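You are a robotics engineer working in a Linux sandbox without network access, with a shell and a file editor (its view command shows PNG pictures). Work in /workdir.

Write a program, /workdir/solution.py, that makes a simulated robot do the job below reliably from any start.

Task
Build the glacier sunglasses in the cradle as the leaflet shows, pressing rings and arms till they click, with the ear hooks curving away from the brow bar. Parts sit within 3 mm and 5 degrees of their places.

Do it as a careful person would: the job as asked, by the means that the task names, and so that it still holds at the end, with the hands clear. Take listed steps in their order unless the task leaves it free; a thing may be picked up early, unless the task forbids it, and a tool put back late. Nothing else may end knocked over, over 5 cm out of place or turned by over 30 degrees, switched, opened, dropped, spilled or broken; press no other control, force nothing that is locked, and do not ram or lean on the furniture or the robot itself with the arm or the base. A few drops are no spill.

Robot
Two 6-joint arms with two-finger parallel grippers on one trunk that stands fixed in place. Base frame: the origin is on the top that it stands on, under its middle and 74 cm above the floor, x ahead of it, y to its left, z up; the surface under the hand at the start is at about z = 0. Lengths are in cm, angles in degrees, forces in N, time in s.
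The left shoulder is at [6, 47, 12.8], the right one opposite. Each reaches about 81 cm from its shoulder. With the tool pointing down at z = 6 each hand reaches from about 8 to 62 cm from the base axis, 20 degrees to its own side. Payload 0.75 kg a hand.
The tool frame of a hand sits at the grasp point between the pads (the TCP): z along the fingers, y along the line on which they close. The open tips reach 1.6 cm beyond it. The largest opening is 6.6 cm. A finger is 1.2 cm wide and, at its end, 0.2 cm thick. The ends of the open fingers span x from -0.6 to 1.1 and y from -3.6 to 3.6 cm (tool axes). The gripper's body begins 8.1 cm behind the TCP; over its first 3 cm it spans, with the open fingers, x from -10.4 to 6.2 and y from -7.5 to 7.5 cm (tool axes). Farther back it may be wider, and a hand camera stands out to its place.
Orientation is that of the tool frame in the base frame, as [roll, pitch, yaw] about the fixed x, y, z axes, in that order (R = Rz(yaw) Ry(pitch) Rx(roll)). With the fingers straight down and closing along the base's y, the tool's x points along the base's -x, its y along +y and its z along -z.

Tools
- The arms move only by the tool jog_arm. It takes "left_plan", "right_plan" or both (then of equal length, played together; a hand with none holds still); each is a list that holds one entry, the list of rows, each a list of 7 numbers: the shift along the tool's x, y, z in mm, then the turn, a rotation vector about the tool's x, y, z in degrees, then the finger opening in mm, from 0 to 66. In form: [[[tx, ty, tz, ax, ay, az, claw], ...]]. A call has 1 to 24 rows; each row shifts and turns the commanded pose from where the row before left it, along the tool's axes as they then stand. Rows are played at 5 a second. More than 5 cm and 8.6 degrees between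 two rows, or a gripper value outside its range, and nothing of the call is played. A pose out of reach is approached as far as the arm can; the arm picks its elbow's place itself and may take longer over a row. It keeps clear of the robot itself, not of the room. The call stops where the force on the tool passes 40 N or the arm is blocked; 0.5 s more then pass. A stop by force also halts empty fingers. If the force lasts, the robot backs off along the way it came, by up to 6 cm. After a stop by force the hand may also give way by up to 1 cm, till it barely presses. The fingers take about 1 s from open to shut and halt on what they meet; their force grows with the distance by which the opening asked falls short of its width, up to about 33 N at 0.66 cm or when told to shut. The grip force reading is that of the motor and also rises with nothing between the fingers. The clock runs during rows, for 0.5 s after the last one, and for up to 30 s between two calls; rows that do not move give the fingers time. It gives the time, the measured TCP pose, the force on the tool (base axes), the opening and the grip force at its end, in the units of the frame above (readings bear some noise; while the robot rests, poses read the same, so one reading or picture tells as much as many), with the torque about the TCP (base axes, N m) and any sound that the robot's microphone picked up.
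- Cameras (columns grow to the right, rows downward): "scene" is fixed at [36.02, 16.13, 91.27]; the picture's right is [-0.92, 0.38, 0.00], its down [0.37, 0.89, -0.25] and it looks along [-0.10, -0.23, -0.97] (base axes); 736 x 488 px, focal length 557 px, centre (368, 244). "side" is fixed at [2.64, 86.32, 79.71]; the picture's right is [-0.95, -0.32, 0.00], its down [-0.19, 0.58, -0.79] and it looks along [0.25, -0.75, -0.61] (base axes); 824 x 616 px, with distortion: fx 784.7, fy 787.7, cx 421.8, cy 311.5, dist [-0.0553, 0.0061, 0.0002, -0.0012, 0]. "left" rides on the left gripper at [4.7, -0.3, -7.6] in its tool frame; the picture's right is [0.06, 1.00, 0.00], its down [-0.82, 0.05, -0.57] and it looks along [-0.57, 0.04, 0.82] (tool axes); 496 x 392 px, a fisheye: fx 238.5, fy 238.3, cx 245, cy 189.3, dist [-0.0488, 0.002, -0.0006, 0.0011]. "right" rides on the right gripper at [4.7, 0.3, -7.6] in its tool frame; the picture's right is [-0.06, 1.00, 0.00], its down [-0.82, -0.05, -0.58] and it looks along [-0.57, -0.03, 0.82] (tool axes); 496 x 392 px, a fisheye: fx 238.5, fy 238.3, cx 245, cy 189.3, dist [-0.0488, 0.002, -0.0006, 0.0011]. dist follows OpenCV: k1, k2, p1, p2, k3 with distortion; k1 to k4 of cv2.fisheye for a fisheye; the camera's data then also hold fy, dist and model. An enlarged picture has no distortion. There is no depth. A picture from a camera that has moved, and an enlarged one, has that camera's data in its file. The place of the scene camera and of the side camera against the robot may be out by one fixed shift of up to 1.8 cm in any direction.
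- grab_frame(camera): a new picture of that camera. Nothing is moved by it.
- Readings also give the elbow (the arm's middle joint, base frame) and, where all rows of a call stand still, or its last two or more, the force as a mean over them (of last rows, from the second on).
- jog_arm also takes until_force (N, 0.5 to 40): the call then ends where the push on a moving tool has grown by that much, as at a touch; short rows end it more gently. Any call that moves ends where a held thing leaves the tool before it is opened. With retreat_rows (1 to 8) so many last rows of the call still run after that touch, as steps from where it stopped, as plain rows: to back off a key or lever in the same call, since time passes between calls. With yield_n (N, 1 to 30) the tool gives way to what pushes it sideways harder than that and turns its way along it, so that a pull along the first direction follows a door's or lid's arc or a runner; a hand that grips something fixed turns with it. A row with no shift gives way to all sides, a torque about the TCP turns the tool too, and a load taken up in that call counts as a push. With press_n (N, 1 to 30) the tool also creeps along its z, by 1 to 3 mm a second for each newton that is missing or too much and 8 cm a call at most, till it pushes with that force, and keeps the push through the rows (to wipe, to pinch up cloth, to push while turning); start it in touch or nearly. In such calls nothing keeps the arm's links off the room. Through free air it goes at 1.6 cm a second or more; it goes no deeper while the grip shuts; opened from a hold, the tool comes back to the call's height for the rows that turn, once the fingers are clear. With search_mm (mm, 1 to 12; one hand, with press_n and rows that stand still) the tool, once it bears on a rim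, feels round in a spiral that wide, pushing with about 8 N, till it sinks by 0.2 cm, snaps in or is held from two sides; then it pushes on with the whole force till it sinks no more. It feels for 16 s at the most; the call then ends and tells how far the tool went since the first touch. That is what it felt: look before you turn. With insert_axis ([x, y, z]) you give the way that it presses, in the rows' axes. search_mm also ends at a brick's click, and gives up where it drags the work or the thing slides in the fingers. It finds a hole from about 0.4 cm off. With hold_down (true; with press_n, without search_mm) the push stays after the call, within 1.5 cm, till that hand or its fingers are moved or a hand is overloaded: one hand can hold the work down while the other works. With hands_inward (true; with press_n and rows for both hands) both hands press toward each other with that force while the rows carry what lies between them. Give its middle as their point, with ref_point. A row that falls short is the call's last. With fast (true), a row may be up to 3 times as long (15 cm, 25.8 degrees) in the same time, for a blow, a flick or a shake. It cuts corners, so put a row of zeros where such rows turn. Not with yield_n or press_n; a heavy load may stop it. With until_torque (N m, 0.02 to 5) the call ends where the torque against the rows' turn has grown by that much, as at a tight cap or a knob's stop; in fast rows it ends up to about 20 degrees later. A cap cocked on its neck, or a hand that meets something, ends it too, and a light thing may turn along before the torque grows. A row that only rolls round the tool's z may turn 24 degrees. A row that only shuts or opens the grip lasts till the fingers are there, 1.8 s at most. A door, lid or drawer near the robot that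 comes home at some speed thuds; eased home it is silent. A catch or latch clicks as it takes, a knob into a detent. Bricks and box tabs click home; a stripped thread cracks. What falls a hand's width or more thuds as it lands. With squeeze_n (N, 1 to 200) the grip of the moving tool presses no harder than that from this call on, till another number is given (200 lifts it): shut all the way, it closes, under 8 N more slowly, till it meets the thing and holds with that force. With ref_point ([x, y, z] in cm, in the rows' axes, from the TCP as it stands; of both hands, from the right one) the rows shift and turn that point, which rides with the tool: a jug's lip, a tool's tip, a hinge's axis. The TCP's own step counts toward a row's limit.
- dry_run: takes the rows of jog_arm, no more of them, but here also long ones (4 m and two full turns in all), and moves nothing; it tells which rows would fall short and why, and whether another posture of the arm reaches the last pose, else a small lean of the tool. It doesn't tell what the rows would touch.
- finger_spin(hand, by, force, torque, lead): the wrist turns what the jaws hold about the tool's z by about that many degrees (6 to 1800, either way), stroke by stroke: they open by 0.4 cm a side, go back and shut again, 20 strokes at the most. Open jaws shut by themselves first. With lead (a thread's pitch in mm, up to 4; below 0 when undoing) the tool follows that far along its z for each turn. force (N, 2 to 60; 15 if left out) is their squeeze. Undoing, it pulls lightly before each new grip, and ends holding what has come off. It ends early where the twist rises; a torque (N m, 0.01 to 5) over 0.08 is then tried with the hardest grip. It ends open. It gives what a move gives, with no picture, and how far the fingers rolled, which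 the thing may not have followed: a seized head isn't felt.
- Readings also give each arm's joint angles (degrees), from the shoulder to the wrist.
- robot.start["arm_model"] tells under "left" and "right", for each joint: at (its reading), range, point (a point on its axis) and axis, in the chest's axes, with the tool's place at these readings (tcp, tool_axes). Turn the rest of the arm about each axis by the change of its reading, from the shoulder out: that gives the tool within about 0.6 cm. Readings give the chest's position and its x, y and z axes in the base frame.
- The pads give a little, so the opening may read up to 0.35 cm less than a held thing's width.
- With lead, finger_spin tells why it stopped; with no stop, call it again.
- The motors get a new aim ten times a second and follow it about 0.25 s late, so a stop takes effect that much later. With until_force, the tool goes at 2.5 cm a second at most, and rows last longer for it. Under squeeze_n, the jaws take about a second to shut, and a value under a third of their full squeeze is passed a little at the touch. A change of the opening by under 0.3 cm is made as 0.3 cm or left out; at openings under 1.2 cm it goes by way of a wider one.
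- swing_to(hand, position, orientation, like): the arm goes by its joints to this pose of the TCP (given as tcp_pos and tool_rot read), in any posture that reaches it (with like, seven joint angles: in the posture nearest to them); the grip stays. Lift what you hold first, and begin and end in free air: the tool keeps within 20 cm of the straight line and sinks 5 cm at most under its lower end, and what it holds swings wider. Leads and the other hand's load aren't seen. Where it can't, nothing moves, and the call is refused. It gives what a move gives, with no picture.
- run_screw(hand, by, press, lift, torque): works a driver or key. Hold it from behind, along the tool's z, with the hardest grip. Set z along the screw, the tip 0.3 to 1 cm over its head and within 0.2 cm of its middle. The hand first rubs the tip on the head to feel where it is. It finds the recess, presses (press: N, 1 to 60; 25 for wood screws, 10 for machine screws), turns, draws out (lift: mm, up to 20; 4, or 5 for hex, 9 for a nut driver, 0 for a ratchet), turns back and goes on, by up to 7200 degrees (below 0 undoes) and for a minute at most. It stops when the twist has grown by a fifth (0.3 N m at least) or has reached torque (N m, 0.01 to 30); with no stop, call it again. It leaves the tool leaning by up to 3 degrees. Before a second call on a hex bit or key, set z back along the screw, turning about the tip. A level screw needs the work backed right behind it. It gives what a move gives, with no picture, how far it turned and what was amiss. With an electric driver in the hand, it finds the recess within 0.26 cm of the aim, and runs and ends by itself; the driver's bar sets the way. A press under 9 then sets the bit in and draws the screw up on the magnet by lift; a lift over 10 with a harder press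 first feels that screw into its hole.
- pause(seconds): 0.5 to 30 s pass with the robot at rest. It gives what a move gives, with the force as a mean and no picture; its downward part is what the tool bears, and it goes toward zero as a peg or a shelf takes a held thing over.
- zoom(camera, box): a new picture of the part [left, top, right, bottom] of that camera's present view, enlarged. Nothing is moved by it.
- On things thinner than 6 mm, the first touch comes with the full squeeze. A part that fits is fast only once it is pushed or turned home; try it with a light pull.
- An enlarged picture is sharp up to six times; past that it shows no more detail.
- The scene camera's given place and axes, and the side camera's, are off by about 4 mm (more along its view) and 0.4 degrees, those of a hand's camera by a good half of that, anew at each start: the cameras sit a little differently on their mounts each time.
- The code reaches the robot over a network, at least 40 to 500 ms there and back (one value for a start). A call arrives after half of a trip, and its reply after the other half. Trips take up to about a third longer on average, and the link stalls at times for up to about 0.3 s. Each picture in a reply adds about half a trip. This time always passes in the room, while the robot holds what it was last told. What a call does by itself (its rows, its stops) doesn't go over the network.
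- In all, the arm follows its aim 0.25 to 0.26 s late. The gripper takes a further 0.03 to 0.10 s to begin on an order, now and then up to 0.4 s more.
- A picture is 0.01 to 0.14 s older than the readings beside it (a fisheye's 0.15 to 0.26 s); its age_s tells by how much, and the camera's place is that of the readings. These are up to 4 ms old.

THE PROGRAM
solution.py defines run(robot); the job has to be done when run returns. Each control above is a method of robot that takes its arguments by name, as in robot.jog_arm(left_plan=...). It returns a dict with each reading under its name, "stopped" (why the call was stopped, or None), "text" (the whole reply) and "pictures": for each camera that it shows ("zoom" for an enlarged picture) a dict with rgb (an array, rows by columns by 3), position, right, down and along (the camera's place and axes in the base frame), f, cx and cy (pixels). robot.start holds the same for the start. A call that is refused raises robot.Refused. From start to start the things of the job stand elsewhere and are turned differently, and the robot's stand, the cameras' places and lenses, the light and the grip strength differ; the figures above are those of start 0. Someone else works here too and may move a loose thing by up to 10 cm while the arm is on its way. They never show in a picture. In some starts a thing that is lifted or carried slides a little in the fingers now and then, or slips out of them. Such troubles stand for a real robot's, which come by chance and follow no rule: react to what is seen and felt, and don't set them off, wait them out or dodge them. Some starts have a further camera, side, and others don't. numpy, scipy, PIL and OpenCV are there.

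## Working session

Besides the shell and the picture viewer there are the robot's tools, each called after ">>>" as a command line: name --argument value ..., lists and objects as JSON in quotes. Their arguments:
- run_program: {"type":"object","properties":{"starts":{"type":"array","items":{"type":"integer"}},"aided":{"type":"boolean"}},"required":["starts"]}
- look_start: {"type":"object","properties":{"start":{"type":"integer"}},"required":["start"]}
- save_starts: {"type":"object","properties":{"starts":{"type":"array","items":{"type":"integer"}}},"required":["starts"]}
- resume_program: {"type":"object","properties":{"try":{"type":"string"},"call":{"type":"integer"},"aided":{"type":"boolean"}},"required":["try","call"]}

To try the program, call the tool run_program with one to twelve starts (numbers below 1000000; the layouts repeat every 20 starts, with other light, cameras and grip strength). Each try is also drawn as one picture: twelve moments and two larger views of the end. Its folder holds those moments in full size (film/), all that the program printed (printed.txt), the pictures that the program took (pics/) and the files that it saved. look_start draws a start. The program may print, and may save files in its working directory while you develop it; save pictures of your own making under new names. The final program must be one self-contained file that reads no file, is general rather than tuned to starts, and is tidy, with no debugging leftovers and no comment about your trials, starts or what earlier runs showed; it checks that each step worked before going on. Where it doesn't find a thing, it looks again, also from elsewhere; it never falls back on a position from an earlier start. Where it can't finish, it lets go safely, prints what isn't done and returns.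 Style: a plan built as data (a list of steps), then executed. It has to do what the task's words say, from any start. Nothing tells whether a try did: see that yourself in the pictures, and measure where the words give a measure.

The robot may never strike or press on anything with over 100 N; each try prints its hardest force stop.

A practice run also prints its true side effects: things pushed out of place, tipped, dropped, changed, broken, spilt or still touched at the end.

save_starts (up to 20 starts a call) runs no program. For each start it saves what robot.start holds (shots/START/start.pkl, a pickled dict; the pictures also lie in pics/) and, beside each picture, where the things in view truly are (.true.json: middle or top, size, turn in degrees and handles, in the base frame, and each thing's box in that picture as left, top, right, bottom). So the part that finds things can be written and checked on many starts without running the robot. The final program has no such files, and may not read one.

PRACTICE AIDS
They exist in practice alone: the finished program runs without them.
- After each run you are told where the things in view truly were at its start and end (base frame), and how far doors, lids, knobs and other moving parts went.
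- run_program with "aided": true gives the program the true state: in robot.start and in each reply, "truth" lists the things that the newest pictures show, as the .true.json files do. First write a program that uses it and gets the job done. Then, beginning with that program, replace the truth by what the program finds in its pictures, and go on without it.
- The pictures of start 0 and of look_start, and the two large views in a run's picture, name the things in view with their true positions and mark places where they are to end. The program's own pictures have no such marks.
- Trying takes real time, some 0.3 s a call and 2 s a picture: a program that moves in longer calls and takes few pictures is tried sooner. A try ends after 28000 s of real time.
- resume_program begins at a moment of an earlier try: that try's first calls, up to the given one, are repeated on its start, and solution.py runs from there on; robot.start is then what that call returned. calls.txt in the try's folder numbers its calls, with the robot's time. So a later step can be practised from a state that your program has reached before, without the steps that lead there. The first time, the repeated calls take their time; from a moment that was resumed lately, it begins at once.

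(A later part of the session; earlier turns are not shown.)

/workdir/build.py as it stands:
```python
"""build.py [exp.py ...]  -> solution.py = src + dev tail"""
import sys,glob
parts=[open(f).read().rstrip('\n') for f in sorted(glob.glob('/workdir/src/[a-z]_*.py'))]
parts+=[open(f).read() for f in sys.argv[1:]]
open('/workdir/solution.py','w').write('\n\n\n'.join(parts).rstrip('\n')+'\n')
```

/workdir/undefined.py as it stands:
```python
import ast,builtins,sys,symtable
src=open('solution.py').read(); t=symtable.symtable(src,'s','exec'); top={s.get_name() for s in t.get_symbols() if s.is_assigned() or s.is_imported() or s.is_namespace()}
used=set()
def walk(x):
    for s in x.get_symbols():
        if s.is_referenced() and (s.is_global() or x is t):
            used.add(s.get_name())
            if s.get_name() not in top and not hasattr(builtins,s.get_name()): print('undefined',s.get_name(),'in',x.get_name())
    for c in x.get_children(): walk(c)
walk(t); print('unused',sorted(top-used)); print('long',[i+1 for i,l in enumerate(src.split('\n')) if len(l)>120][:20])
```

>>> run_program --starts '[501,522,543,567,591,613,638,659,664,686,712,737]'

```text
start 501: the program ran to its end; ended at 4105 s after 2074 calls; force stops 0; side effects: none; picture: runs/035_start501/film.png
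truly, at the start (base frame, cm): glacier frame middle [39.2, 21.7, 2.2], turned -34.0 degrees; dark lens middle [31.0, 26.2, 1.9], turned -90.0 degrees; side shield middle [41.9, 3.8, 2.1], turned 92.0 degrees; ear hook middle [41.1, -15.3, 3.7], turned -90.0 degrees; dark lens middle [31.0, 17.2, 1.9], turned -90.0 degrees; side shield middle [41.5, -10.3, 2.1], turned -90.0 degrees; ear hook middle [41.1, -19.8, 3.7], turned -90.0 degrees; lens ring middle [31.0, -8.8, 1.9], turned -90.0 degrees; temple arm middle [42.7, 7.8, 6.4], turned -90.0 degrees; lens ring middle [31.0, -17.8, 1.9], turned -90.0 degrees; temple arm middle [42.7, 1.8, 6.4], turned -90.0 degrees; frame cradle middle [33.0, 4.7, 1.9], turned -90.0 degrees; small parts board middle [35.5, 4.7, 1.7], turned -90.0 degrees; glacier sunglasses leaflet middle [59.6, 9.5, 13.3], turned -91.0 degrees; purple t-shirt middle [38.3, 63.3, 4.8], its own corners (two of the hem, then the upper outer ends) [[37.4, 72.7, 0.8], [40.1, 62.3, 0.6], [25.3, 71.4, 1.6], [44.2, 70.2, 0.5]], the middle of its top edge [35.0, 52.3, 0.9], 12% lying open; laundry tray middle [36.0, 62.5, 2.5], turned 180.0 degrees
truly, at the end (base frame, cm): glacier frame middle [32.8, 4.4, 3.2], turned -88.0 degrees; dark lens middle [32.7, 8.1, 2.9], turned -141.0 degrees; side shield middle [33.4, 11.5, 5.3], turned 92.0 degrees; ear hook middle [32.8, -2.6, 14.8], turned -89.0 degrees; dark lens middle [32.9, 0.9, 2.9], turned -84.0 degrees; side shield middle [33.8, -2.6, 5.3], turned -88.0 degrees; ear hook middle [32.4, 11.5, 14.8], turned -88.0 degrees; lens ring middle [32.7, 8.0, 3.3], turned -89.0 degrees; temple arm middle [33.4, 11.5, 8.8], turned -88.0 degrees; lens ring middle [32.9, 0.8, 3.3], turned -90.0 degrees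; temple arm middle [33.8, -2.6, 8.8], turned -89.0 degrees; frame cradle middle [32.9, 4.5, 1.9], turned -90.0 degrees; purple t-shirt middle [38.3, 63.3, 4.8], its own corners (two of the hem, then the upper outer ends) [[37.4, 72.7, 0.8], [40.1, 62.3, 0.6], [25.3, 71.4, 1.6], [44.2, 70.2, 0.5]], the middle of its top edge [35.0, 52.3, 0.9], 12% lying open; orange cloth middle [35.6, -52.7, 2.0], its own corners [[30.0, -47.7, 0.1], [26.5, -54.2, 0.8], [45.3, -55.9, 0.1], [40.4, -43.5, 0.1]], 23% lying open; laundry tray middle [36.0, 62.5, 2.5], turned 180.0 degrees; small parts board middle [35.3, 4.6, 1.7], turned -90.0 degrees
The sunglasses are built.

start 522: the program ran to its end; ended at 5505 s after 2732 calls; force stops 0; side effects: none; picture: runs/035_start522/film.png
truly, at the start (base frame, cm): glacier frame middle [38.9, 17.2, 2.1], turned -29.0 degrees; dark lens middle [31.0, 21.2, 2.0], turned -90.0 degrees; side shield middle [39.9, -10.0, 2.1], turned 12.0 degrees; ear hook middle [41.1, -20.3, 3.7], turned -90.0 degrees; dark lens middle [31.0, 12.2, 1.9], turned -90.0 degrees; side shield middle [41.5, -15.3, 2.1], turned -90.0 degrees; ear hook middle [41.1, -24.8, 3.7], turned -90.0 degrees; lens ring middle [31.0, -13.8, 1.9], turned -90.0 degrees; temple arm middle [42.7, 2.8, 6.4], turned -90.0 degrees; lens ring middle [31.0, -22.8, 1.9], turned -90.0 degrees; temple arm middle [42.7, -3.2, 6.4], turned -90.0 degrees; frame cradle middle [33.0, -0.3, 1.9], turned -90.0 degrees; small parts board middle [35.5, -0.3, 1.7], turned -90.0 degrees; glacier sunglasses leaflet middle [59.0, -2.2, 13.3], turned -90.0 degrees; orange cloth middle [35.6, -57.7, 2.0], its own corners [[30.0, -52.7, 0.1], [26.5, -59.2, 0.8], [45.3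, -60.9, 0.1], [40.4, -48.5, 0.1]], 23% lying open
truly, at the end (base frame, cm): glacier frame middle [32.7, -0.3, 3.2], turned -89.0 degrees; dark lens middle [32.7, 3.3, 2.9], turned -141.0 degrees; side shield middle [33.7, -7.3, 5.3], turned 90.0 degrees; ear hook middle [32.7, -7.3, 14.8], turned -89.0 degrees; dark lens middle [32.8, -3.9, 2.9], turned -94.0 degrees; side shield middle [33.5, 6.7, 5.3], turned -88.0 degrees; ear hook middle [32.4, 6.7, 14.8], turned -89.0 degrees; lens ring middle [32.7, 3.3, 3.3], turned -94.0 degrees; temple arm middle [33.4, 6.8, 8.8], turned -89.0 degrees; lens ring middle [32.8, -3.9, 3.3], turned -89.0 degrees; temple arm middle [33.7, -7.3, 8.8], turned -89.0 degrees; frame cradle middle [32.6, -0.4, 1.9], turned -91.0 degrees; orange cloth middle [35.6, -57.7, 2.0], its own corners [[30.0, -52.7, 0.1], [26.5, -59.2, 0.8], [45.3, -60.9, 0.1], [40.4, -48.5, 0.1]], 23% lying open; purple t-shirt middle [38.3, 58.3, 4.8], its own corners (two of the hem, then the upper outer ends) [[37.4, 67.7, 0.8], [40.1, 57.3, 0.6], [25.3, 66.4, 1.6], [44.2, 65.2, 0.5]], the middle of its top edge [35.0, 47.3, 0.9], 12% lying open; small parts board middle [35.0, -0.5, 1.7], turned -91.0 degrees; laundry tray middle [36.0, 57.5, 2.5], turned 180.0 degrees
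left lens: the lens slipped out of the left hand
frame: the frame is not where it was
right lens: the lens is not in its place
The sunglasses are built.

start 543: the program ran to its end; ended at 3635 s after 1909 calls; force stops 0; side effects: none; picture: runs/035_start543/film.png
truly, at the start (base frame, cm): glacier frame middle [38.8, 26.2, 2.0], turned 91.0 degrees; dark lens middle [31.0, 26.2, 1.9], turned -90.0 degrees; side shield middle [47.6, 11.3, 0.5], turned -39.0 degrees; ear hook middle [41.1, -15.3, 3.7], turned -90.0 degrees; dark lens middle [31.0, 17.2, 1.9], turned -90.0 degrees; side shield middle [44.7, -2.8, 2.1], turned -26.0 degrees; ear hook middle [41.1, -19.8, 3.7], turned -90.0 degrees; lens ring middle [31.0, -8.8, 1.9], turned -90.0 degrees; temple arm middle [42.7, 7.8, 6.4], turned -90.0 degrees; lens ring middle [31.0, -17.8, 1.9], turned -90.0 degrees; temple arm middle [42.7, 1.8, 6.4], turned -90.0 degrees; frame cradle middle [33.0, 4.7, 1.9], turned -90.0 degrees; small parts board middle [35.5, 4.7, 1.7], turned -90.0 degrees; glacier sunglasses leaflet middle [59.4, 7.7, 13.3], turned -91.0 degrees
truly, at the end (base frame, cm): glacier frame middle [32.8, 4.6, 3.2], turned -89.0 degrees; dark lens middle [32.9, 1.0, 2.9], turned -89.0 degrees; side shield middle [33.9, -2.4, 5.3], turned 91.0 degrees; ear hook middle [32.8, -2.4, 14.8], turned -88.0 degrees; dark lens middle [32.7, 8.2, 2.9], turned -89.0 degrees; side shield middle [33.5, 11.7, 5.3], turned -88.0 degrees; ear hook middle [32.5, 11.6, 14.8], turned -87.0 degrees; lens ring middle [32.7, 8.2, 3.3], turned -89.0 degrees; temple arm middle [33.4, 11.7, 8.8], turned -88.0 degrees; lens ring middle [32.9, 1.0, 3.3], turned -89.0 degrees; temple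 arm middle [33.8, -2.4, 8.8], turned -89.0 degrees; frame cradle middle [32.9, 4.7, 1.9], turned -90.0 degrees; orange cloth middle [35.7, -52.7, 2.0], its own corners [[30.0, -47.7, 0.1], [26.6, -54.2, 0.8], [45.3, -55.8, 0.1], [40.5, -43.5, 0.1]], 23% lying open; purple t-shirt middle [38.2, 63.3, 4.8], its own corners (two of the hem, then the upper outer ends) [[37.4, 72.7, 0.8], [40.1, 62.3, 0.6], [25.3, 71.4, 1.6], [44.2, 70.3, 0.5]], the middle of its top edge [35.0, 52.3, 0.9], 12% lying open; small parts board middle [35.3, 4.8, 1.7], turned -90.0 degrees; laundry tray middle [36.0, 62.5, 2.5], turned -180.0 degrees
left lens: the lens is not in its place
left shield: the fingers did not close on the shield as they should
The sunglasses are built.

start 567: the program ran to its end; ended at 3273 s after 1887 calls; force stops 0; side effects: none; picture: runs/035_start567/film.png
truly, at the start (base frame, cm): glacier frame middle [38.5, 18.7, 2.1], turned -56.0 degrees; dark lens middle [31.0, 21.2, 1.9], turned -90.0 degrees; side shield middle [47.5, -12.5, 0.6], turned 60.0 degrees; ear hook middle [41.1, -20.3, 3.7], turned -90.0 degrees; dark lens middle [31.0, 12.2, 1.9], turned -90.0 degrees; side shield middle [43.6, 5.5, 2.1], turned -105.0 degrees; ear hook middle [41.1, -24.8, 3.7], turned -90.0 degrees; lens ring middle [31.0, -13.8, 1.9], turned -90.0 degrees; temple arm middle [42.7, 2.8, 6.4], turned -90.0 degrees; lens ring middle [31.0, -22.8, 1.9], turned -90.0 degrees; temple arm middle [42.7, -3.2, 6.4], turned -90.0 degrees; frame cradle middle [33.0, -0.3, 1.9], turned -90.0 degrees; small parts board middle [35.5, -0.3, 1.7], turned -90.0 degrees; glacier sunglasses leaflet middle [59.5, -0.9, 13.3], turned -92.0 degrees
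truly, at the end (base frame, cm): glacier frame middle [32.7, -0.5, 3.2], turned -91.0 degrees; dark lens middle [32.7, -4.0, 2.9], turned -92.0 degrees; side shield middle [33.4, -7.5, 5.3], turned 88.0 degrees; ear hook middle [32.4, -7.5, 14.8], turned -92.0 degrees; dark lens middle [32.6, 3.2, 2.9], turned -88.0 degrees; side shield middle [33.5, 6.6, 5.3], turned -90.0 degrees; ear hook middle [32.6, 6.6, 14.8], turned -90.0 degrees; lens ring middle [32.7, 3.1, 3.3], turned -99.0 degrees; temple arm middle [33.5, 6.6, 8.8], turned -90.0 degrees; lens ring middle [32.6, -4.1, 3.3], turned -92.0 degrees; temple arm middle [33.4, -7.5, 8.8], turned -92.0 degrees; frame cradle middle [32.7, -0.5, 1.9], turned -91.0 degrees; orange cloth middle [35.6, -57.7, 2.0], its own corners [[30.0, -52.7, 0.1], [26.5, -59.2, 0.8], [45.3, -60.9, 0.1], [40.4, -48.5, 0.1]], 23% lying open; purple t-shirt middle [38.3, 58.3, 4.8], its own corners (two of the hem, then the upper outer ends) [[37.4, 67.7, 0.8], [40.1, 57.3, 0.6], [25.3, 66.4, 1.6], [44.2, 65.2, 0.5]], the middle of its top edge [35.0, 47.3, 0.9], 12% lying open; small parts board middle [35.1, -0.6, 1.7], turned -91.0 degrees; laundry tray middle [36.0, 57.5, 2.5], turned 180.0 degrees
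left lens: the lens is not in its place
right lens: the lens does not go straight down
left shield: the shield is not in its place
right hook: the hook is not in its place
The sunglasses are built.

start 591: the program ran to its end; ended at 3077 s after 1863 calls; force stops 0; side effects: none; picture: runs/035_start591/film.png
truly, at the start (base frame, cm): glacier frame middle [42.4, 21.7, 1.9], turned -95.0 degrees; dark lens middle [31.0, 21.2, 1.9], turned -90.0 degrees; side shield middle [41.5, -10.3, 2.1], turned -90.0 degrees; ear hook middle [41.1, -20.3, 3.7], turned -90.0 degrees; dark lens middle [31.0, 12.2, 1.9], turned -90.0 degrees; side shield middle [48.1, -9.4, 0.5], turned -107.0 degrees; ear hook middle [41.1, -24.8, 3.7], turned -90.0 degrees; lens ring middle [31.0, -13.8, 1.9], turned -90.0 degrees; temple arm middle [42.7, 2.8, 6.4], turned -90.0 degrees; lens ring middle [31.0, -22.8, 1.9], turned -90.0 degrees; temple arm middle [42.7, -3.2, 6.4], turned -90.0 degrees; frame cradle middle [33.0, -0.3, 1.9], turned -90.0 degrees; small parts board middle [35.5, -0.3, 1.7], turned -90.0 degrees; glacier sunglasses leaflet middle [59.4, -1.7, 13.3], turned -89.0 degrees
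truly, at the end (base frame, cm): glacier frame middle [32.9, -0.1, 3.2], turned -91.0 degrees; dark lens middle [32.9, 3.5, 2.9], turned -97.0 degrees; side shield middle [33.8, 6.9, 5.3], turned -90.0 degrees; ear hook middle [32.6, -7.1, 14.8], turned -92.0 degrees; dark lens middle [32.9, -3.7, 2.9], turned -92.0 degrees; side shield middle [33.6, -7.2, 5.3], turned 88.0 degrees; ear hook middle [32.8, 7.0, 14.8], turned -90.0 degrees; lens ring middle [32.9, 3.5, 3.3], turned -100.0 degrees; temple arm middle [33.8, 6.9, 8.8], turned -90.0 degrees; lens ring middle [32.8, -3.7, 3.3], turned -85.0 degrees; temple arm middle [33.6, -7.2, 8.8], turned -90.0 degrees; frame cradle middle [32.8, -0.1, 1.9], turned -91.0 degrees; purple t-shirt middle [38.2, 58.3, 4.8], its own corners (two of the hem, then the upper outer ends) [[37.4, 67.7, 0.8], [40.1, 57.3, 0.6], [25.3, 66.4, 1.6], [44.2, 65.3, 0.5]], the middle of its top edge [35.0, 47.3, 0.9], 12% lying open; orange cloth middle [35.7, -57.7, 2.0], its own corners [[30.0, -52.7, 0.1], [26.6, -59.2, 0.8], [45.3, -60.8, 0.1], [40.5, -48.5, 0.1]], 23% lying open; laundry tray middle [36.0, 57.5, 2.5], turned -180.0 degrees; small parts board middle [35.2, -0.2, 1.7], turned -90.0 degrees
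left lens: the lens slipped out of the left hand
The sunglasses are built.

start 613: the program ran to its end; ended at 3153 s after 1715 calls; force stops 0; side effects: none; picture: runs/035_start613/film.png
truly, at the start (base frame, cm): glacier frame middle [39.6, 19.1, 2.0], turned -162.0 degrees; dark lens middle [31.0, 21.2, 1.9], turned -90.0 degrees; side shield middle [42.9, -8.6, 2.1], turned -99.0 degrees; ear hook middle [41.1, -20.3, 3.7], turned -90.0 degrees; dark lens middle [31.0, 12.2, 1.9], turned -90.0 degrees; side shield middle [47.5, -15.6, 0.5], turned -97.0 degrees; ear hook middle [41.1, -24.8, 3.7], turned -90.0 degrees; lens ring middle [31.0, -13.8, 1.9], turned -90.0 degrees; temple arm middle [42.7, 2.8, 6.4], turned -90.0 degrees; lens ring middle [31.0, -22.8, 1.9], turned -90.0 degrees; temple arm middle [42.7, -3.2, 6.4], turned -90.0 degrees; frame cradle middle [33.0, -0.3, 1.9], turned -90.0 degrees; small parts board middle [35.5, -0.3, 1.7], turned -90.0 degrees; glacier sunglasses leaflet middle [59.5, 1.0, 13.3], turned -88.0 degrees
truly, at the end (base frame, cm): glacier frame middle [32.6, -0.2, 3.2], turned -89.0 degrees; dark lens middle [32.7, -3.8, 2.9], turned -91.0 degrees; side shield middle [33.4, 6.8, 5.3], turned -89.0 degrees; ear hook middle [32.5, -7.3, 14.8], turned -90.0 degrees; dark lens middle [32.6, 3.4, 2.9], turned -93.0 degrees; side shield middle [33.5, -7.3, 5.3], turned -91.0 degrees; ear hook middle [32.4, 6.8, 14.8], turned -89.0 degrees; lens ring middle [32.6, 3.4, 3.3], turned -91.0 degrees; temple arm middle [33.4, 6.8, 8.8], turned -89.0 degrees; lens ring middle [32.7, -3.8, 3.3], turned -92.0 degrees; temple arm middle [33.5, -7.3, 8.8], turned -90.0 degrees; frame cradle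 middle [32.6, -0.3, 1.9], turned -91.0 degrees; orange cloth middle [35.6, -57.7, 2.0], its own corners [[30.0, -52.7, 0.1], [26.5, -59.2, 0.8], [45.3, -60.9, 0.1], [40.4, -48.5, 0.1]], 23% lying open; purple t-shirt middle [38.3, 58.3, 4.8], its own corners (two of the hem, then the upper outer ends) [[37.4, 67.7, 0.8], [40.1, 57.3, 0.6], [25.3, 66.4, 1.6], [44.2, 65.2, 0.5]], the middle of its top edge [35.0, 47.3, 0.9], 12% lying open; small parts board middle [35.0, -0.4, 1.7], turned -90.0 degrees; laundry tray middle [36.0, 57.5, 2.5], turned 180.0 degrees
The sunglasses are built.

start 638: the program ran to its end; ended at 4141 s after 2439 calls; force stops 0; side effects: none; picture: runs/035_start638/film.png
truly, at the start (base frame, cm): glacier frame middle [41.5, 11.2, 2.1], turned -90.0 degrees; dark lens middle [31.0, 16.2, 1.9], turned -90.0 degrees; side shield middle [47.4, -13.3, 0.6], turned 117.0 degrees; ear hook middle [41.1, -25.3, 3.7], turned -90.0 degrees; dark lens middle [31.0, 7.2, 1.9], turned -90.0 degrees; side shield middle [40.4, -13.0, 2.1], turned -177.0 degrees; ear hook middle [41.1, -29.8, 3.7], turned -90.0 degrees; lens ring middle [31.0, -18.8, 1.9], turned -90.0 degrees; temple arm middle [42.7, -2.2, 6.4], turned -90.0 degrees; lens ring middle [31.0, -27.8, 1.9], turned -90.0 degrees; temple arm middle [42.7, -8.2, 6.4], turned -90.0 degrees; frame cradle middle [33.0, -5.3, 1.9], turned -90.0 degrees; small parts board middle [35.5, -5.3, 1.7], turned -90.0 degrees; glacier sunglasses leaflet middle [59.2, -1.2, 13.3], turned -92.0 degrees
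truly, at the end (base frame, cm): glacier frame middle [32.5, -5.6, 3.2], turned -90.0 degrees; dark lens middle [32.5, -9.3, 2.9], turned -88.0 degrees; side shield middle [33.3, -12.7, 5.3], turned 90.0 degrees; ear hook middle [32.3, 1.3, 14.8], turned -89.0 degrees; dark lens middle [32.5, -2.1, 2.9], turned -98.0 degrees; side shield middle [33.3, 1.5, 5.3], turned 91.0 degrees; ear hook middle [32.3, -12.7, 14.8], turned -90.0 degrees; lens ring middle [32.5, -2.0, 3.3], turned -85.0 degrees; temple arm middle [33.3, 1.4, 8.8], turned -89.0 degrees; lens ring middle [32.5, -9.2, 3.3], turned -90.0 degrees; temple arm middle [33.3, -12.7, 8.8], turned -90.0 degrees; frame cradle middle [32.6, -5.5, 1.9], turned -91.0 degrees; orange cloth middle [35.7, -62.7, 2.0], its own corners [[30.0, -57.7, 0.1], [26.6, -64.2, 0.8], [45.3, -65.8, 0.1], [40.5, -53.5, 0.1]], 23% lying open; purple t-shirt middle [38.2, 53.3, 4.8], its own corners (two of the hem, then the upper outer ends) [[37.4, 62.7, 0.8], [40.1, 52.3, 0.6], [25.3, 61.4, 1.6], [44.2, 60.3, 0.5]], the middle of its top edge [35.0, 42.3, 0.9], 12% lying open; small parts board middle [35.0, -5.6, 1.7], turned -91.0 degrees; laundry tray middle [36.0, 52.5, 2.5], turned -180.0 degrees
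left lens: the lens does not go straight down
left lens: the lens is not in its place
right lens: the lens is not in its place
The sunglasses are built.

start 659: the program ran to its end; ended at 2990 s after 1824 calls; force stops 0; side effects: none; picture: runs/035_start659/film.png
truly, at the start (base frame, cm): glacier frame middle [38.9, 21.4, 1.9], turned 109.0 degrees; dark lens middle [31.0, 21.2, 1.9], turned -90.0 degrees; side shield middle [47.5, -0.9, 0.5], turned 2.0 degrees; ear hook middle [41.1, -20.3, 3.7], turned -90.0 degrees; dark lens middle [31.0, 12.2, 1.9], turned -90.0 degrees; side shield middle [44.9, 8.7, 2.1], turned 78.0 degrees; ear hook middle [41.1, -24.8, 3.7], turned -90.0 degrees; lens ring middle [31.0, -13.8, 1.9], turned -90.0 degrees; temple arm middle [42.7, 2.8, 6.4], turned -90.0 degrees; lens ring middle [31.0, -22.8, 1.9], turned -90.0 degrees; temple arm middle [42.7, -3.2, 6.4], turned -90.0 degrees; frame cradle middle [33.0, -0.3, 1.9], turned -90.0 degrees; small parts board middle [35.5, -0.3, 1.7], turned -90.0 degrees; glacier sunglasses leaflet middle [59.0, -4.7, 13.3], turned -89.0 degrees
truly, at the end (base frame, cm): glacier frame middle [32.9, -0.4, 3.2], turned -91.0 degrees; dark lens middle [32.8, -4.0, 2.9], turned -97.0 degrees; side shield middle [33.6, -7.5, 5.3], turned -92.0 degrees; ear hook middle [32.5, -7.4, 14.8], turned -92.0 degrees; dark lens middle [32.9, 3.2, 2.9], turned -92.0 degrees; side shield middle [33.8, 6.6, 5.3], turned 90.0 degrees; ear hook middle [32.8, 6.6, 14.8], turned -90.0 degrees; lens ring middle [32.9, 3.2, 3.3], turned -101.0 degrees; temple arm middle [33.8, 6.6, 8.8], turned -90.0 degrees; lens ring middle [32.8, -4.0, 3.3], turned -93.0 degrees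; temple arm middle [33.5, -7.5, 8.8], turned -92.0 degrees; frame cradle middle [32.8, -0.3, 1.9], turned -90.0 degrees; orange cloth middle [35.6, -57.7, 2.0], its own corners [[30.0, -52.7, 0.1], [26.5, -59.2, 0.8], [45.3, -60.9, 0.1], [40.4, -48.5, 0.1]], 23% lying open; purple t-shirt middle [38.3, 58.3, 4.8], its own corners (two of the hem, then the upper outer ends) [[37.4, 67.7, 0.8], [40.1, 57.3, 0.6], [25.3, 66.4, 1.6], [44.2, 65.2, 0.5]], the middle of its top edge [35.0, 47.3, 0.9], 12% lying open; small parts board middle [35.2, -0.4, 1.7], turned -90.0 degrees; laundry tray middle [36.0, 57.5, 2.5], turned 180.0 degrees
The sunglasses are built.

start 664: the program ran to its end; ended at 3133 s after 1723 calls; force stops 0; side effects: none; picture: runs/035_start664/film.png
truly, at the start (base frame, cm): glacier frame middle [41.3, 23.1, 2.1], turned -105.0 degrees; dark lens middle [31.0, 26.2, 1.9], turned -90.0 degrees; side shield middle [46.6, -3.7, 1.5], turned -11.0 degrees; ear hook middle [41.1, -15.3, 3.7], turned -90.0 degrees; dark lens middle [31.0, 17.2, 1.9], turned -90.0 degrees; side shield middle [40.3, -9.0, 2.1], turned 71.0 degrees; ear hook middle [41.1, -19.8, 3.7], turned -90.0 degrees; lens ring middle [31.0, -8.8, 1.9], turned -90.0 degrees; temple arm middle [42.7, 7.8, 6.4], turned -90.0 degrees; lens ring middle [31.0, -17.8, 1.9], turned -90.0 degrees; temple arm middle [42.7, 1.8, 6.4], turned -90.0 degrees; frame cradle middle [33.0, 4.7, 1.9], turned -90.0 degrees; small parts board middle [35.5, 4.7, 1.7], turned -90.0 degrees; glacier sunglasses leaflet middle [59.8, 1.8, 13.3], turned -87.0 degrees
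truly, at the end (base frame, cm): glacier frame middle [32.8, 4.7, 3.2], turned -89.0 degrees; dark lens middle [32.6, 8.3, 2.9], turned -89.0 degrees; side shield middle [33.4, 11.7, 5.3], turned -89.0 degrees; ear hook middle [32.7, -2.4, 14.8], turned -89.0 degrees; dark lens middle [32.8, 1.0, 2.9], turned -89.0 degrees; side shield middle [33.7, -2.4, 5.3], turned 91.0 degrees; ear hook middle [32.5, 11.8, 14.8], turned -91.0 degrees; lens ring middle [32.7, 8.3, 3.3], turned -90.0 degrees; temple arm middle [33.4, 11.7, 8.8], turned -88.0 degrees; lens ring middle [32.8, 1.1, 3.3], turned -89.0 degrees; temple arm middle [33.7, -2.4, 8.8], turned -87.0 degrees; frame cradle middle [32.7, 4.6, 1.9], turned -90.0 degrees; purple t-shirt middle [38.2, 63.3, 4.8], its own corners (two of the hem, then the upper outer ends) [[37.4, 72.7, 0.8], [40.1, 62.3, 0.6], [25.3, 71.4, 1.6], [44.2, 70.3, 0.5]], the middle of its top edge [35.0, 52.3, 0.9], 12% lying open; orange cloth middle [35.7, -52.7, 2.0], its own corners [[30.0, -47.7, 0.1], [26.6, -54.2, 0.8], [45.3, -55.8, 0.1], [40.5, -43.5, 0.1]], 23% lying open; laundry tray middle [36.0, 62.5, 2.5], turned -180.0 degrees; small parts board middle [35.2, 4.6, 1.7], turned -90.0 degrees
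The sunglasses are built.

start 686: the program ran to its end; ended at 3521 s after 1745 calls; force stops 0; side effects: none; picture: runs/035_start686/film.png
truly, at the start (base frame, cm): glacier frame middle [40.5, 16.5, 1.9], turned 68.0 degrees; dark lens middle [31.0, 16.2, 1.9], turned -90.0 degrees; side shield middle [40.7, -13.8, 2.1], turned 150.0 degrees; ear hook middle [41.1, -25.3, 3.7], turned -90.0 degrees; dark lens middle [31.0, 7.2, 1.9], turned -90.0 degrees; side shield middle [45.4, -20.7, 2.1], turned 41.0 degrees; ear hook middle [41.1, -29.8, 3.7], turned -90.0 degrees; lens ring middle [31.0, -18.8, 1.9], turned -90.0 degrees; temple arm middle [42.7, -2.2, 6.4], turned -90.0 degrees; lens ring middle [31.0, -27.8, 1.9], turned -90.0 degrees; temple arm middle [42.7, -8.2, 6.4], turned -90.0 degrees; frame cradle middle [33.0, -5.3, 1.9], turned -90.0 degrees; small parts board middle [35.5, -5.3, 1.7], turned -90.0 degrees; glacier sunglasses leaflet middle [59.3, -4.9, 13.3], turned -91.0 degrees
truly, at the end (base frame, cm): glacier frame middle [32.7, -5.4, 3.2], turned -92.0 degrees; dark lens middle [32.8, -1.7, 2.9], turned -95.0 degrees; side shield middle [33.2, -12.4, 5.3], turned 88.0 degrees; ear hook middle [32.8, 1.6, 14.8], turned -92.0 degrees; dark lens middle [32.6, -8.9, 2.9], turned -93.0 degrees; side shield middle [33.8, 1.7, 5.3], turned 89.0 degrees; ear hook middle [32.2, -12.5, 14.8], turned -92.0 degrees; lens ring middle [32.9, -1.8, 3.3], turned -92.0 degrees; temple arm middle [33.2, -12.4, 8.8], turned -92.0 degrees; lens ring middle [32.6, -9.0, 3.3], turned -94.0 degrees; temple arm middle [33.8, 1.6, 8.8], turned -92.0 degrees; frame cradle middle [32.8, -5.4, 1.9], turned -91.0 degrees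; orange cloth middle [35.7, -62.7, 2.0], its own corners [[30.0, -57.7, 0.1], [26.6, -64.2, 0.8], [45.3, -65.8, 0.1], [40.5, -53.5, 0.1]], 23% lying open; purple t-shirt middle [38.2, 53.3, 4.8], its own corners (two of the hem, then the upper outer ends) [[37.4, 62.7, 0.8], [40.1, 52.3, 0.6], [25.3, 61.4, 1.6], [44.2, 60.3, 0.5]], the middle of its top edge [35.0, 42.3, 0.9], 12% lying open; small parts board middle [35.2, -5.6, 1.7], turned -91.0 degrees; laundry tray middle [36.0, 52.5, 2.5], turned -180.0 degrees
The sunglasses are built.

start 712: the program ran to its end; ended at 3091 s after 1831 calls; force stops 0; side effects: none; picture: runs/035_start712/film.png
truly, at the start (base frame, cm): glacier frame middle [41.5, 16.2, 2.1], turned -90.0 degrees; dark lens middle [31.0, 21.2, 1.9], turned -90.0 degrees; side shield middle [45.4, -9.5, 2.1], turned -128.0 degrees; ear hook middle [41.1, -20.3, 3.7], turned -90.0 degrees; dark lens middle [31.0, 12.2, 1.9], turned -90.0 degrees; side shield middle [39.8, -12.2, 2.1], turned -117.0 degrees; ear hook middle [41.1, -24.8, 3.7], turned -90.0 degrees; lens ring middle [31.0, -13.8, 1.9], turned -90.0 degrees; temple arm middle [42.7, 2.8, 6.4], turned -90.0 degrees; lens ring middle [31.0, -22.8, 1.9], turned -90.0 degrees; temple arm middle [42.7, -3.2, 6.4], turned -90.0 degrees; frame cradle middle [33.0, -0.3, 1.9], turned -90.0 degrees; small parts board middle [35.5, -0.3, 1.7], turned -90.0 degrees; glacier sunglasses leaflet middle [59.4, -4.4, 13.3], turned -92.0 degrees; orange cloth middle [35.6, -57.7, 2.0], its own corners [[30.0, -52.7, 0.1], [26.5, -59.2, 0.8], [45.3, -60.9, 0.1], [40.4, -48.5, 0.1]], 23% lying open
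truly, at the end (base frame, cm): glacier frame middle [32.7, -0.5, 3.2], turned -90.0 degrees; dark lens middle [32.7, -4.1, 2.9], turned -100.0 degrees; side shield middle [33.5, 6.5, 5.3], turned -89.0 degrees; ear hook middle [32.6, -7.6, 14.8], turned -89.0 degrees; dark lens middle [32.7, 3.1, 2.9], turned -89.0 degrees; side shield middle [33.6, -7.5, 5.3], turned 89.0 degrees; ear hook middle [32.5, 6.5, 14.8], turned -89.0 degrees; lens ring middle [32.7, 3.1, 3.3], turned -91.0 degrees; temple arm middle [33.5, 6.5, 8.8], turned -89.0 degrees; lens ring middle [32.7, -4.1, 3.3], turned -90.0 degrees; temple arm middle [33.6, -7.6, 8.8], turned -91.0 degrees; frame cradle middle [32.8, -0.4, 1.9], turned -91.0 degrees; orange cloth middle [35.6, -57.7, 2.0], its own corners [[30.0, -52.7, 0.1], [26.5, -59.2, 0.8], [45.3, -60.9, 0.1], [40.4, -48.5, 0.1]], 23% lying open; purple t-shirt middle [38.3, 58.3, 4.8], its own corners (two of the hem, then the upper outer ends) [[37.4, 67.7, 0.8], [40.1, 57.3, 0.6], [25.3, 66.4, 1.6], [44.2, 65.2, 0.5]], the middle of its top edge [35.0, 47.3, 0.9], 12% lying open; laundry tray middle [36.0, 57.5, 2.5], turned 180.0 degrees; small parts board middle [35.2, -0.4, 1.7], turned -90.0 degrees
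left lens: the lens is not in its place
left hook: the hook is not in its place
The sunglasses are built.

start 737: the program ran to its end; ended at 2984 s after 1813 calls; force stops 0; side effects: none; picture: runs/035_start737/film.png
truly, at the start (base frame, cm): glacier frame middle [39.2, 24.3, 2.1], turned -167.0 degrees; dark lens middle [31.0, 26.2, 1.9], turned -90.0 degrees; side shield middle [43.2, 5.1, 2.1], turned -99.0 degrees; ear hook middle [41.1, -15.3, 3.7], turned -90.0 degrees; dark lens middle [31.0, 17.2, 1.9], turned -90.0 degrees; side shield middle [41.5, -10.3, 2.1], turned -90.0 degrees; ear hook middle [41.1, -19.8, 3.7], turned -90.0 degrees; lens ring middle [31.0, -8.8, 1.9], turned -90.0 degrees; temple arm middle [42.7, 7.8, 6.4], turned -90.0 degrees; lens ring middle [31.0, -17.8, 1.9], turned -90.0 degrees; temple arm middle [42.7, 1.8, 6.4], turned -90.0 degrees; frame cradle middle [33.0, 4.7, 1.9], turned -90.0 degrees; small parts board middle [35.5, 4.7, 1.7], turned -90.0 degrees; glacier sunglasses leaflet middle [58.5, 4.7, 13.3], turned -90.0 degrees
truly, at the end (base frame, cm): glacier frame middle [32.7, 4.5, 3.2], turned -89.0 degrees; dark lens middle [32.6, 8.1, 2.9], turned -88.0 degrees; side shield middle [33.3, 11.5, 5.3], turned -88.0 degrees; ear hook middle [32.7, -2.6, 14.8], turned -88.0 degrees; dark lens middle [32.8, 0.9, 2.9], turned -89.0 degrees; side shield middle [33.7, -2.5, 5.3], turned -89.0 degrees; ear hook middle [32.4, 11.6, 14.8], turned -88.0 degrees; lens ring middle [32.6, 8.1, 3.3], turned -87.0 degrees; temple arm middle [33.3, 11.5, 8.8], turned -88.0 degrees; lens ring middle [32.8, 0.9, 3.3], turned -91.0 degrees; temple arm middle [33.7, -2.5, 8.8], turned -89.0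 degrees; frame cradle middle [32.7, 4.4, 1.9], turned -90.0 degrees; orange cloth middle [35.6, -52.7, 2.0], its own corners [[30.0, -47.7, 0.1], [26.5, -54.2, 0.8], [45.3, -55.9, 0.1], [40.4, -43.5, 0.1]], 23% lying open; purple t-shirt middle [38.3, 63.3, 4.8], its own corners (two of the hem, then the upper outer ends) [[37.4, 72.7, 0.8], [40.1, 62.3, 0.6], [25.3, 71.4, 1.6], [44.2, 70.2, 0.5]], the middle of its top edge [35.0, 52.3, 0.9], 12% lying open; small parts board middle [35.1, 4.5, 1.7], turned -90.0 degrees; laundry tray middle [36.0, 62.5, 2.5], turned 180.0 degrees
left lens: the lens is not in its place
left shield: the shield is not in its place
The sunglasses are built.
```

```bash
cd /workdir && python an56.py 035 2>&1 | tail -40; cat an56.py | head -50
```

```text
035_start501 maxF 24 {'snap': 4} []
035_start522 maxF 31 {'snap': 4} [(361, 'stopped in row 2 (left hand): the held thing left the tool; the commanded pose is now the measured one')]
035_start543 maxF 25 {'snap': 4} []
035_start567 maxF 25 {'snap': 4} []
035_start591 maxF 28 {'snap': 4} [(369, 'stopped in row 1 (left hand): the held thing left the tool; the commanded pose is now the measured one')]
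035_start613 maxF 30 {'snap': 4} []
035_start638 maxF 27 {'snap': 4} []
035_start659 maxF 28 {'snap': 4} []
035_start664 maxF 30 {'snap': 4} []
035_start686 maxF 28 {'snap': 4} []
035_start712 maxF 26 {'snap': 4} []
035_start737 maxF 24 {'snap': 4} []
from dev import *
import glob,os,sys,collections
for run in sorted(glob.glob('runs/'+sys.argv[1]+'_start*')):
    R=replies(os.path.basename(run)); rows=[]; c=collections.Counter(); mx=0
    for k,x in enumerate(R[1:]):
        t=x[2].get('text','')
        for m in re.findall(r'the (?:left|right) .*? leant on something, up to \d+',t): rows.append((k+1,m))
        if x[2].get('stopped'): rows.append((k+1,x[2]['stopped']))
        for m in re.findall(r'heard: ([^\n]*)',t): c[m]+=1
        for s in('left','right'):
            if s+'_ft_force' in x[2]: mx=max(mx,np.linalg.norm(x[2][s+'_ft_force']))
    print(run[5:],'maxF %.0f'%mx,dict(c),rows)
```

```bash
cd /workdir && python build.py && cmp solution.py final_035.py && python undefined.py; wc solution.py; grep -n -i -E "open\(|pickle|truth|\bstart [0-9]|trial|earlier run|debug|imwrite|\.save\(" solution.py | head -20
```

```text
unused ['ARM_NIPS', 'HOOK_NIPS', 'run']
long []
  2324  13897 110087 solution.py
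```

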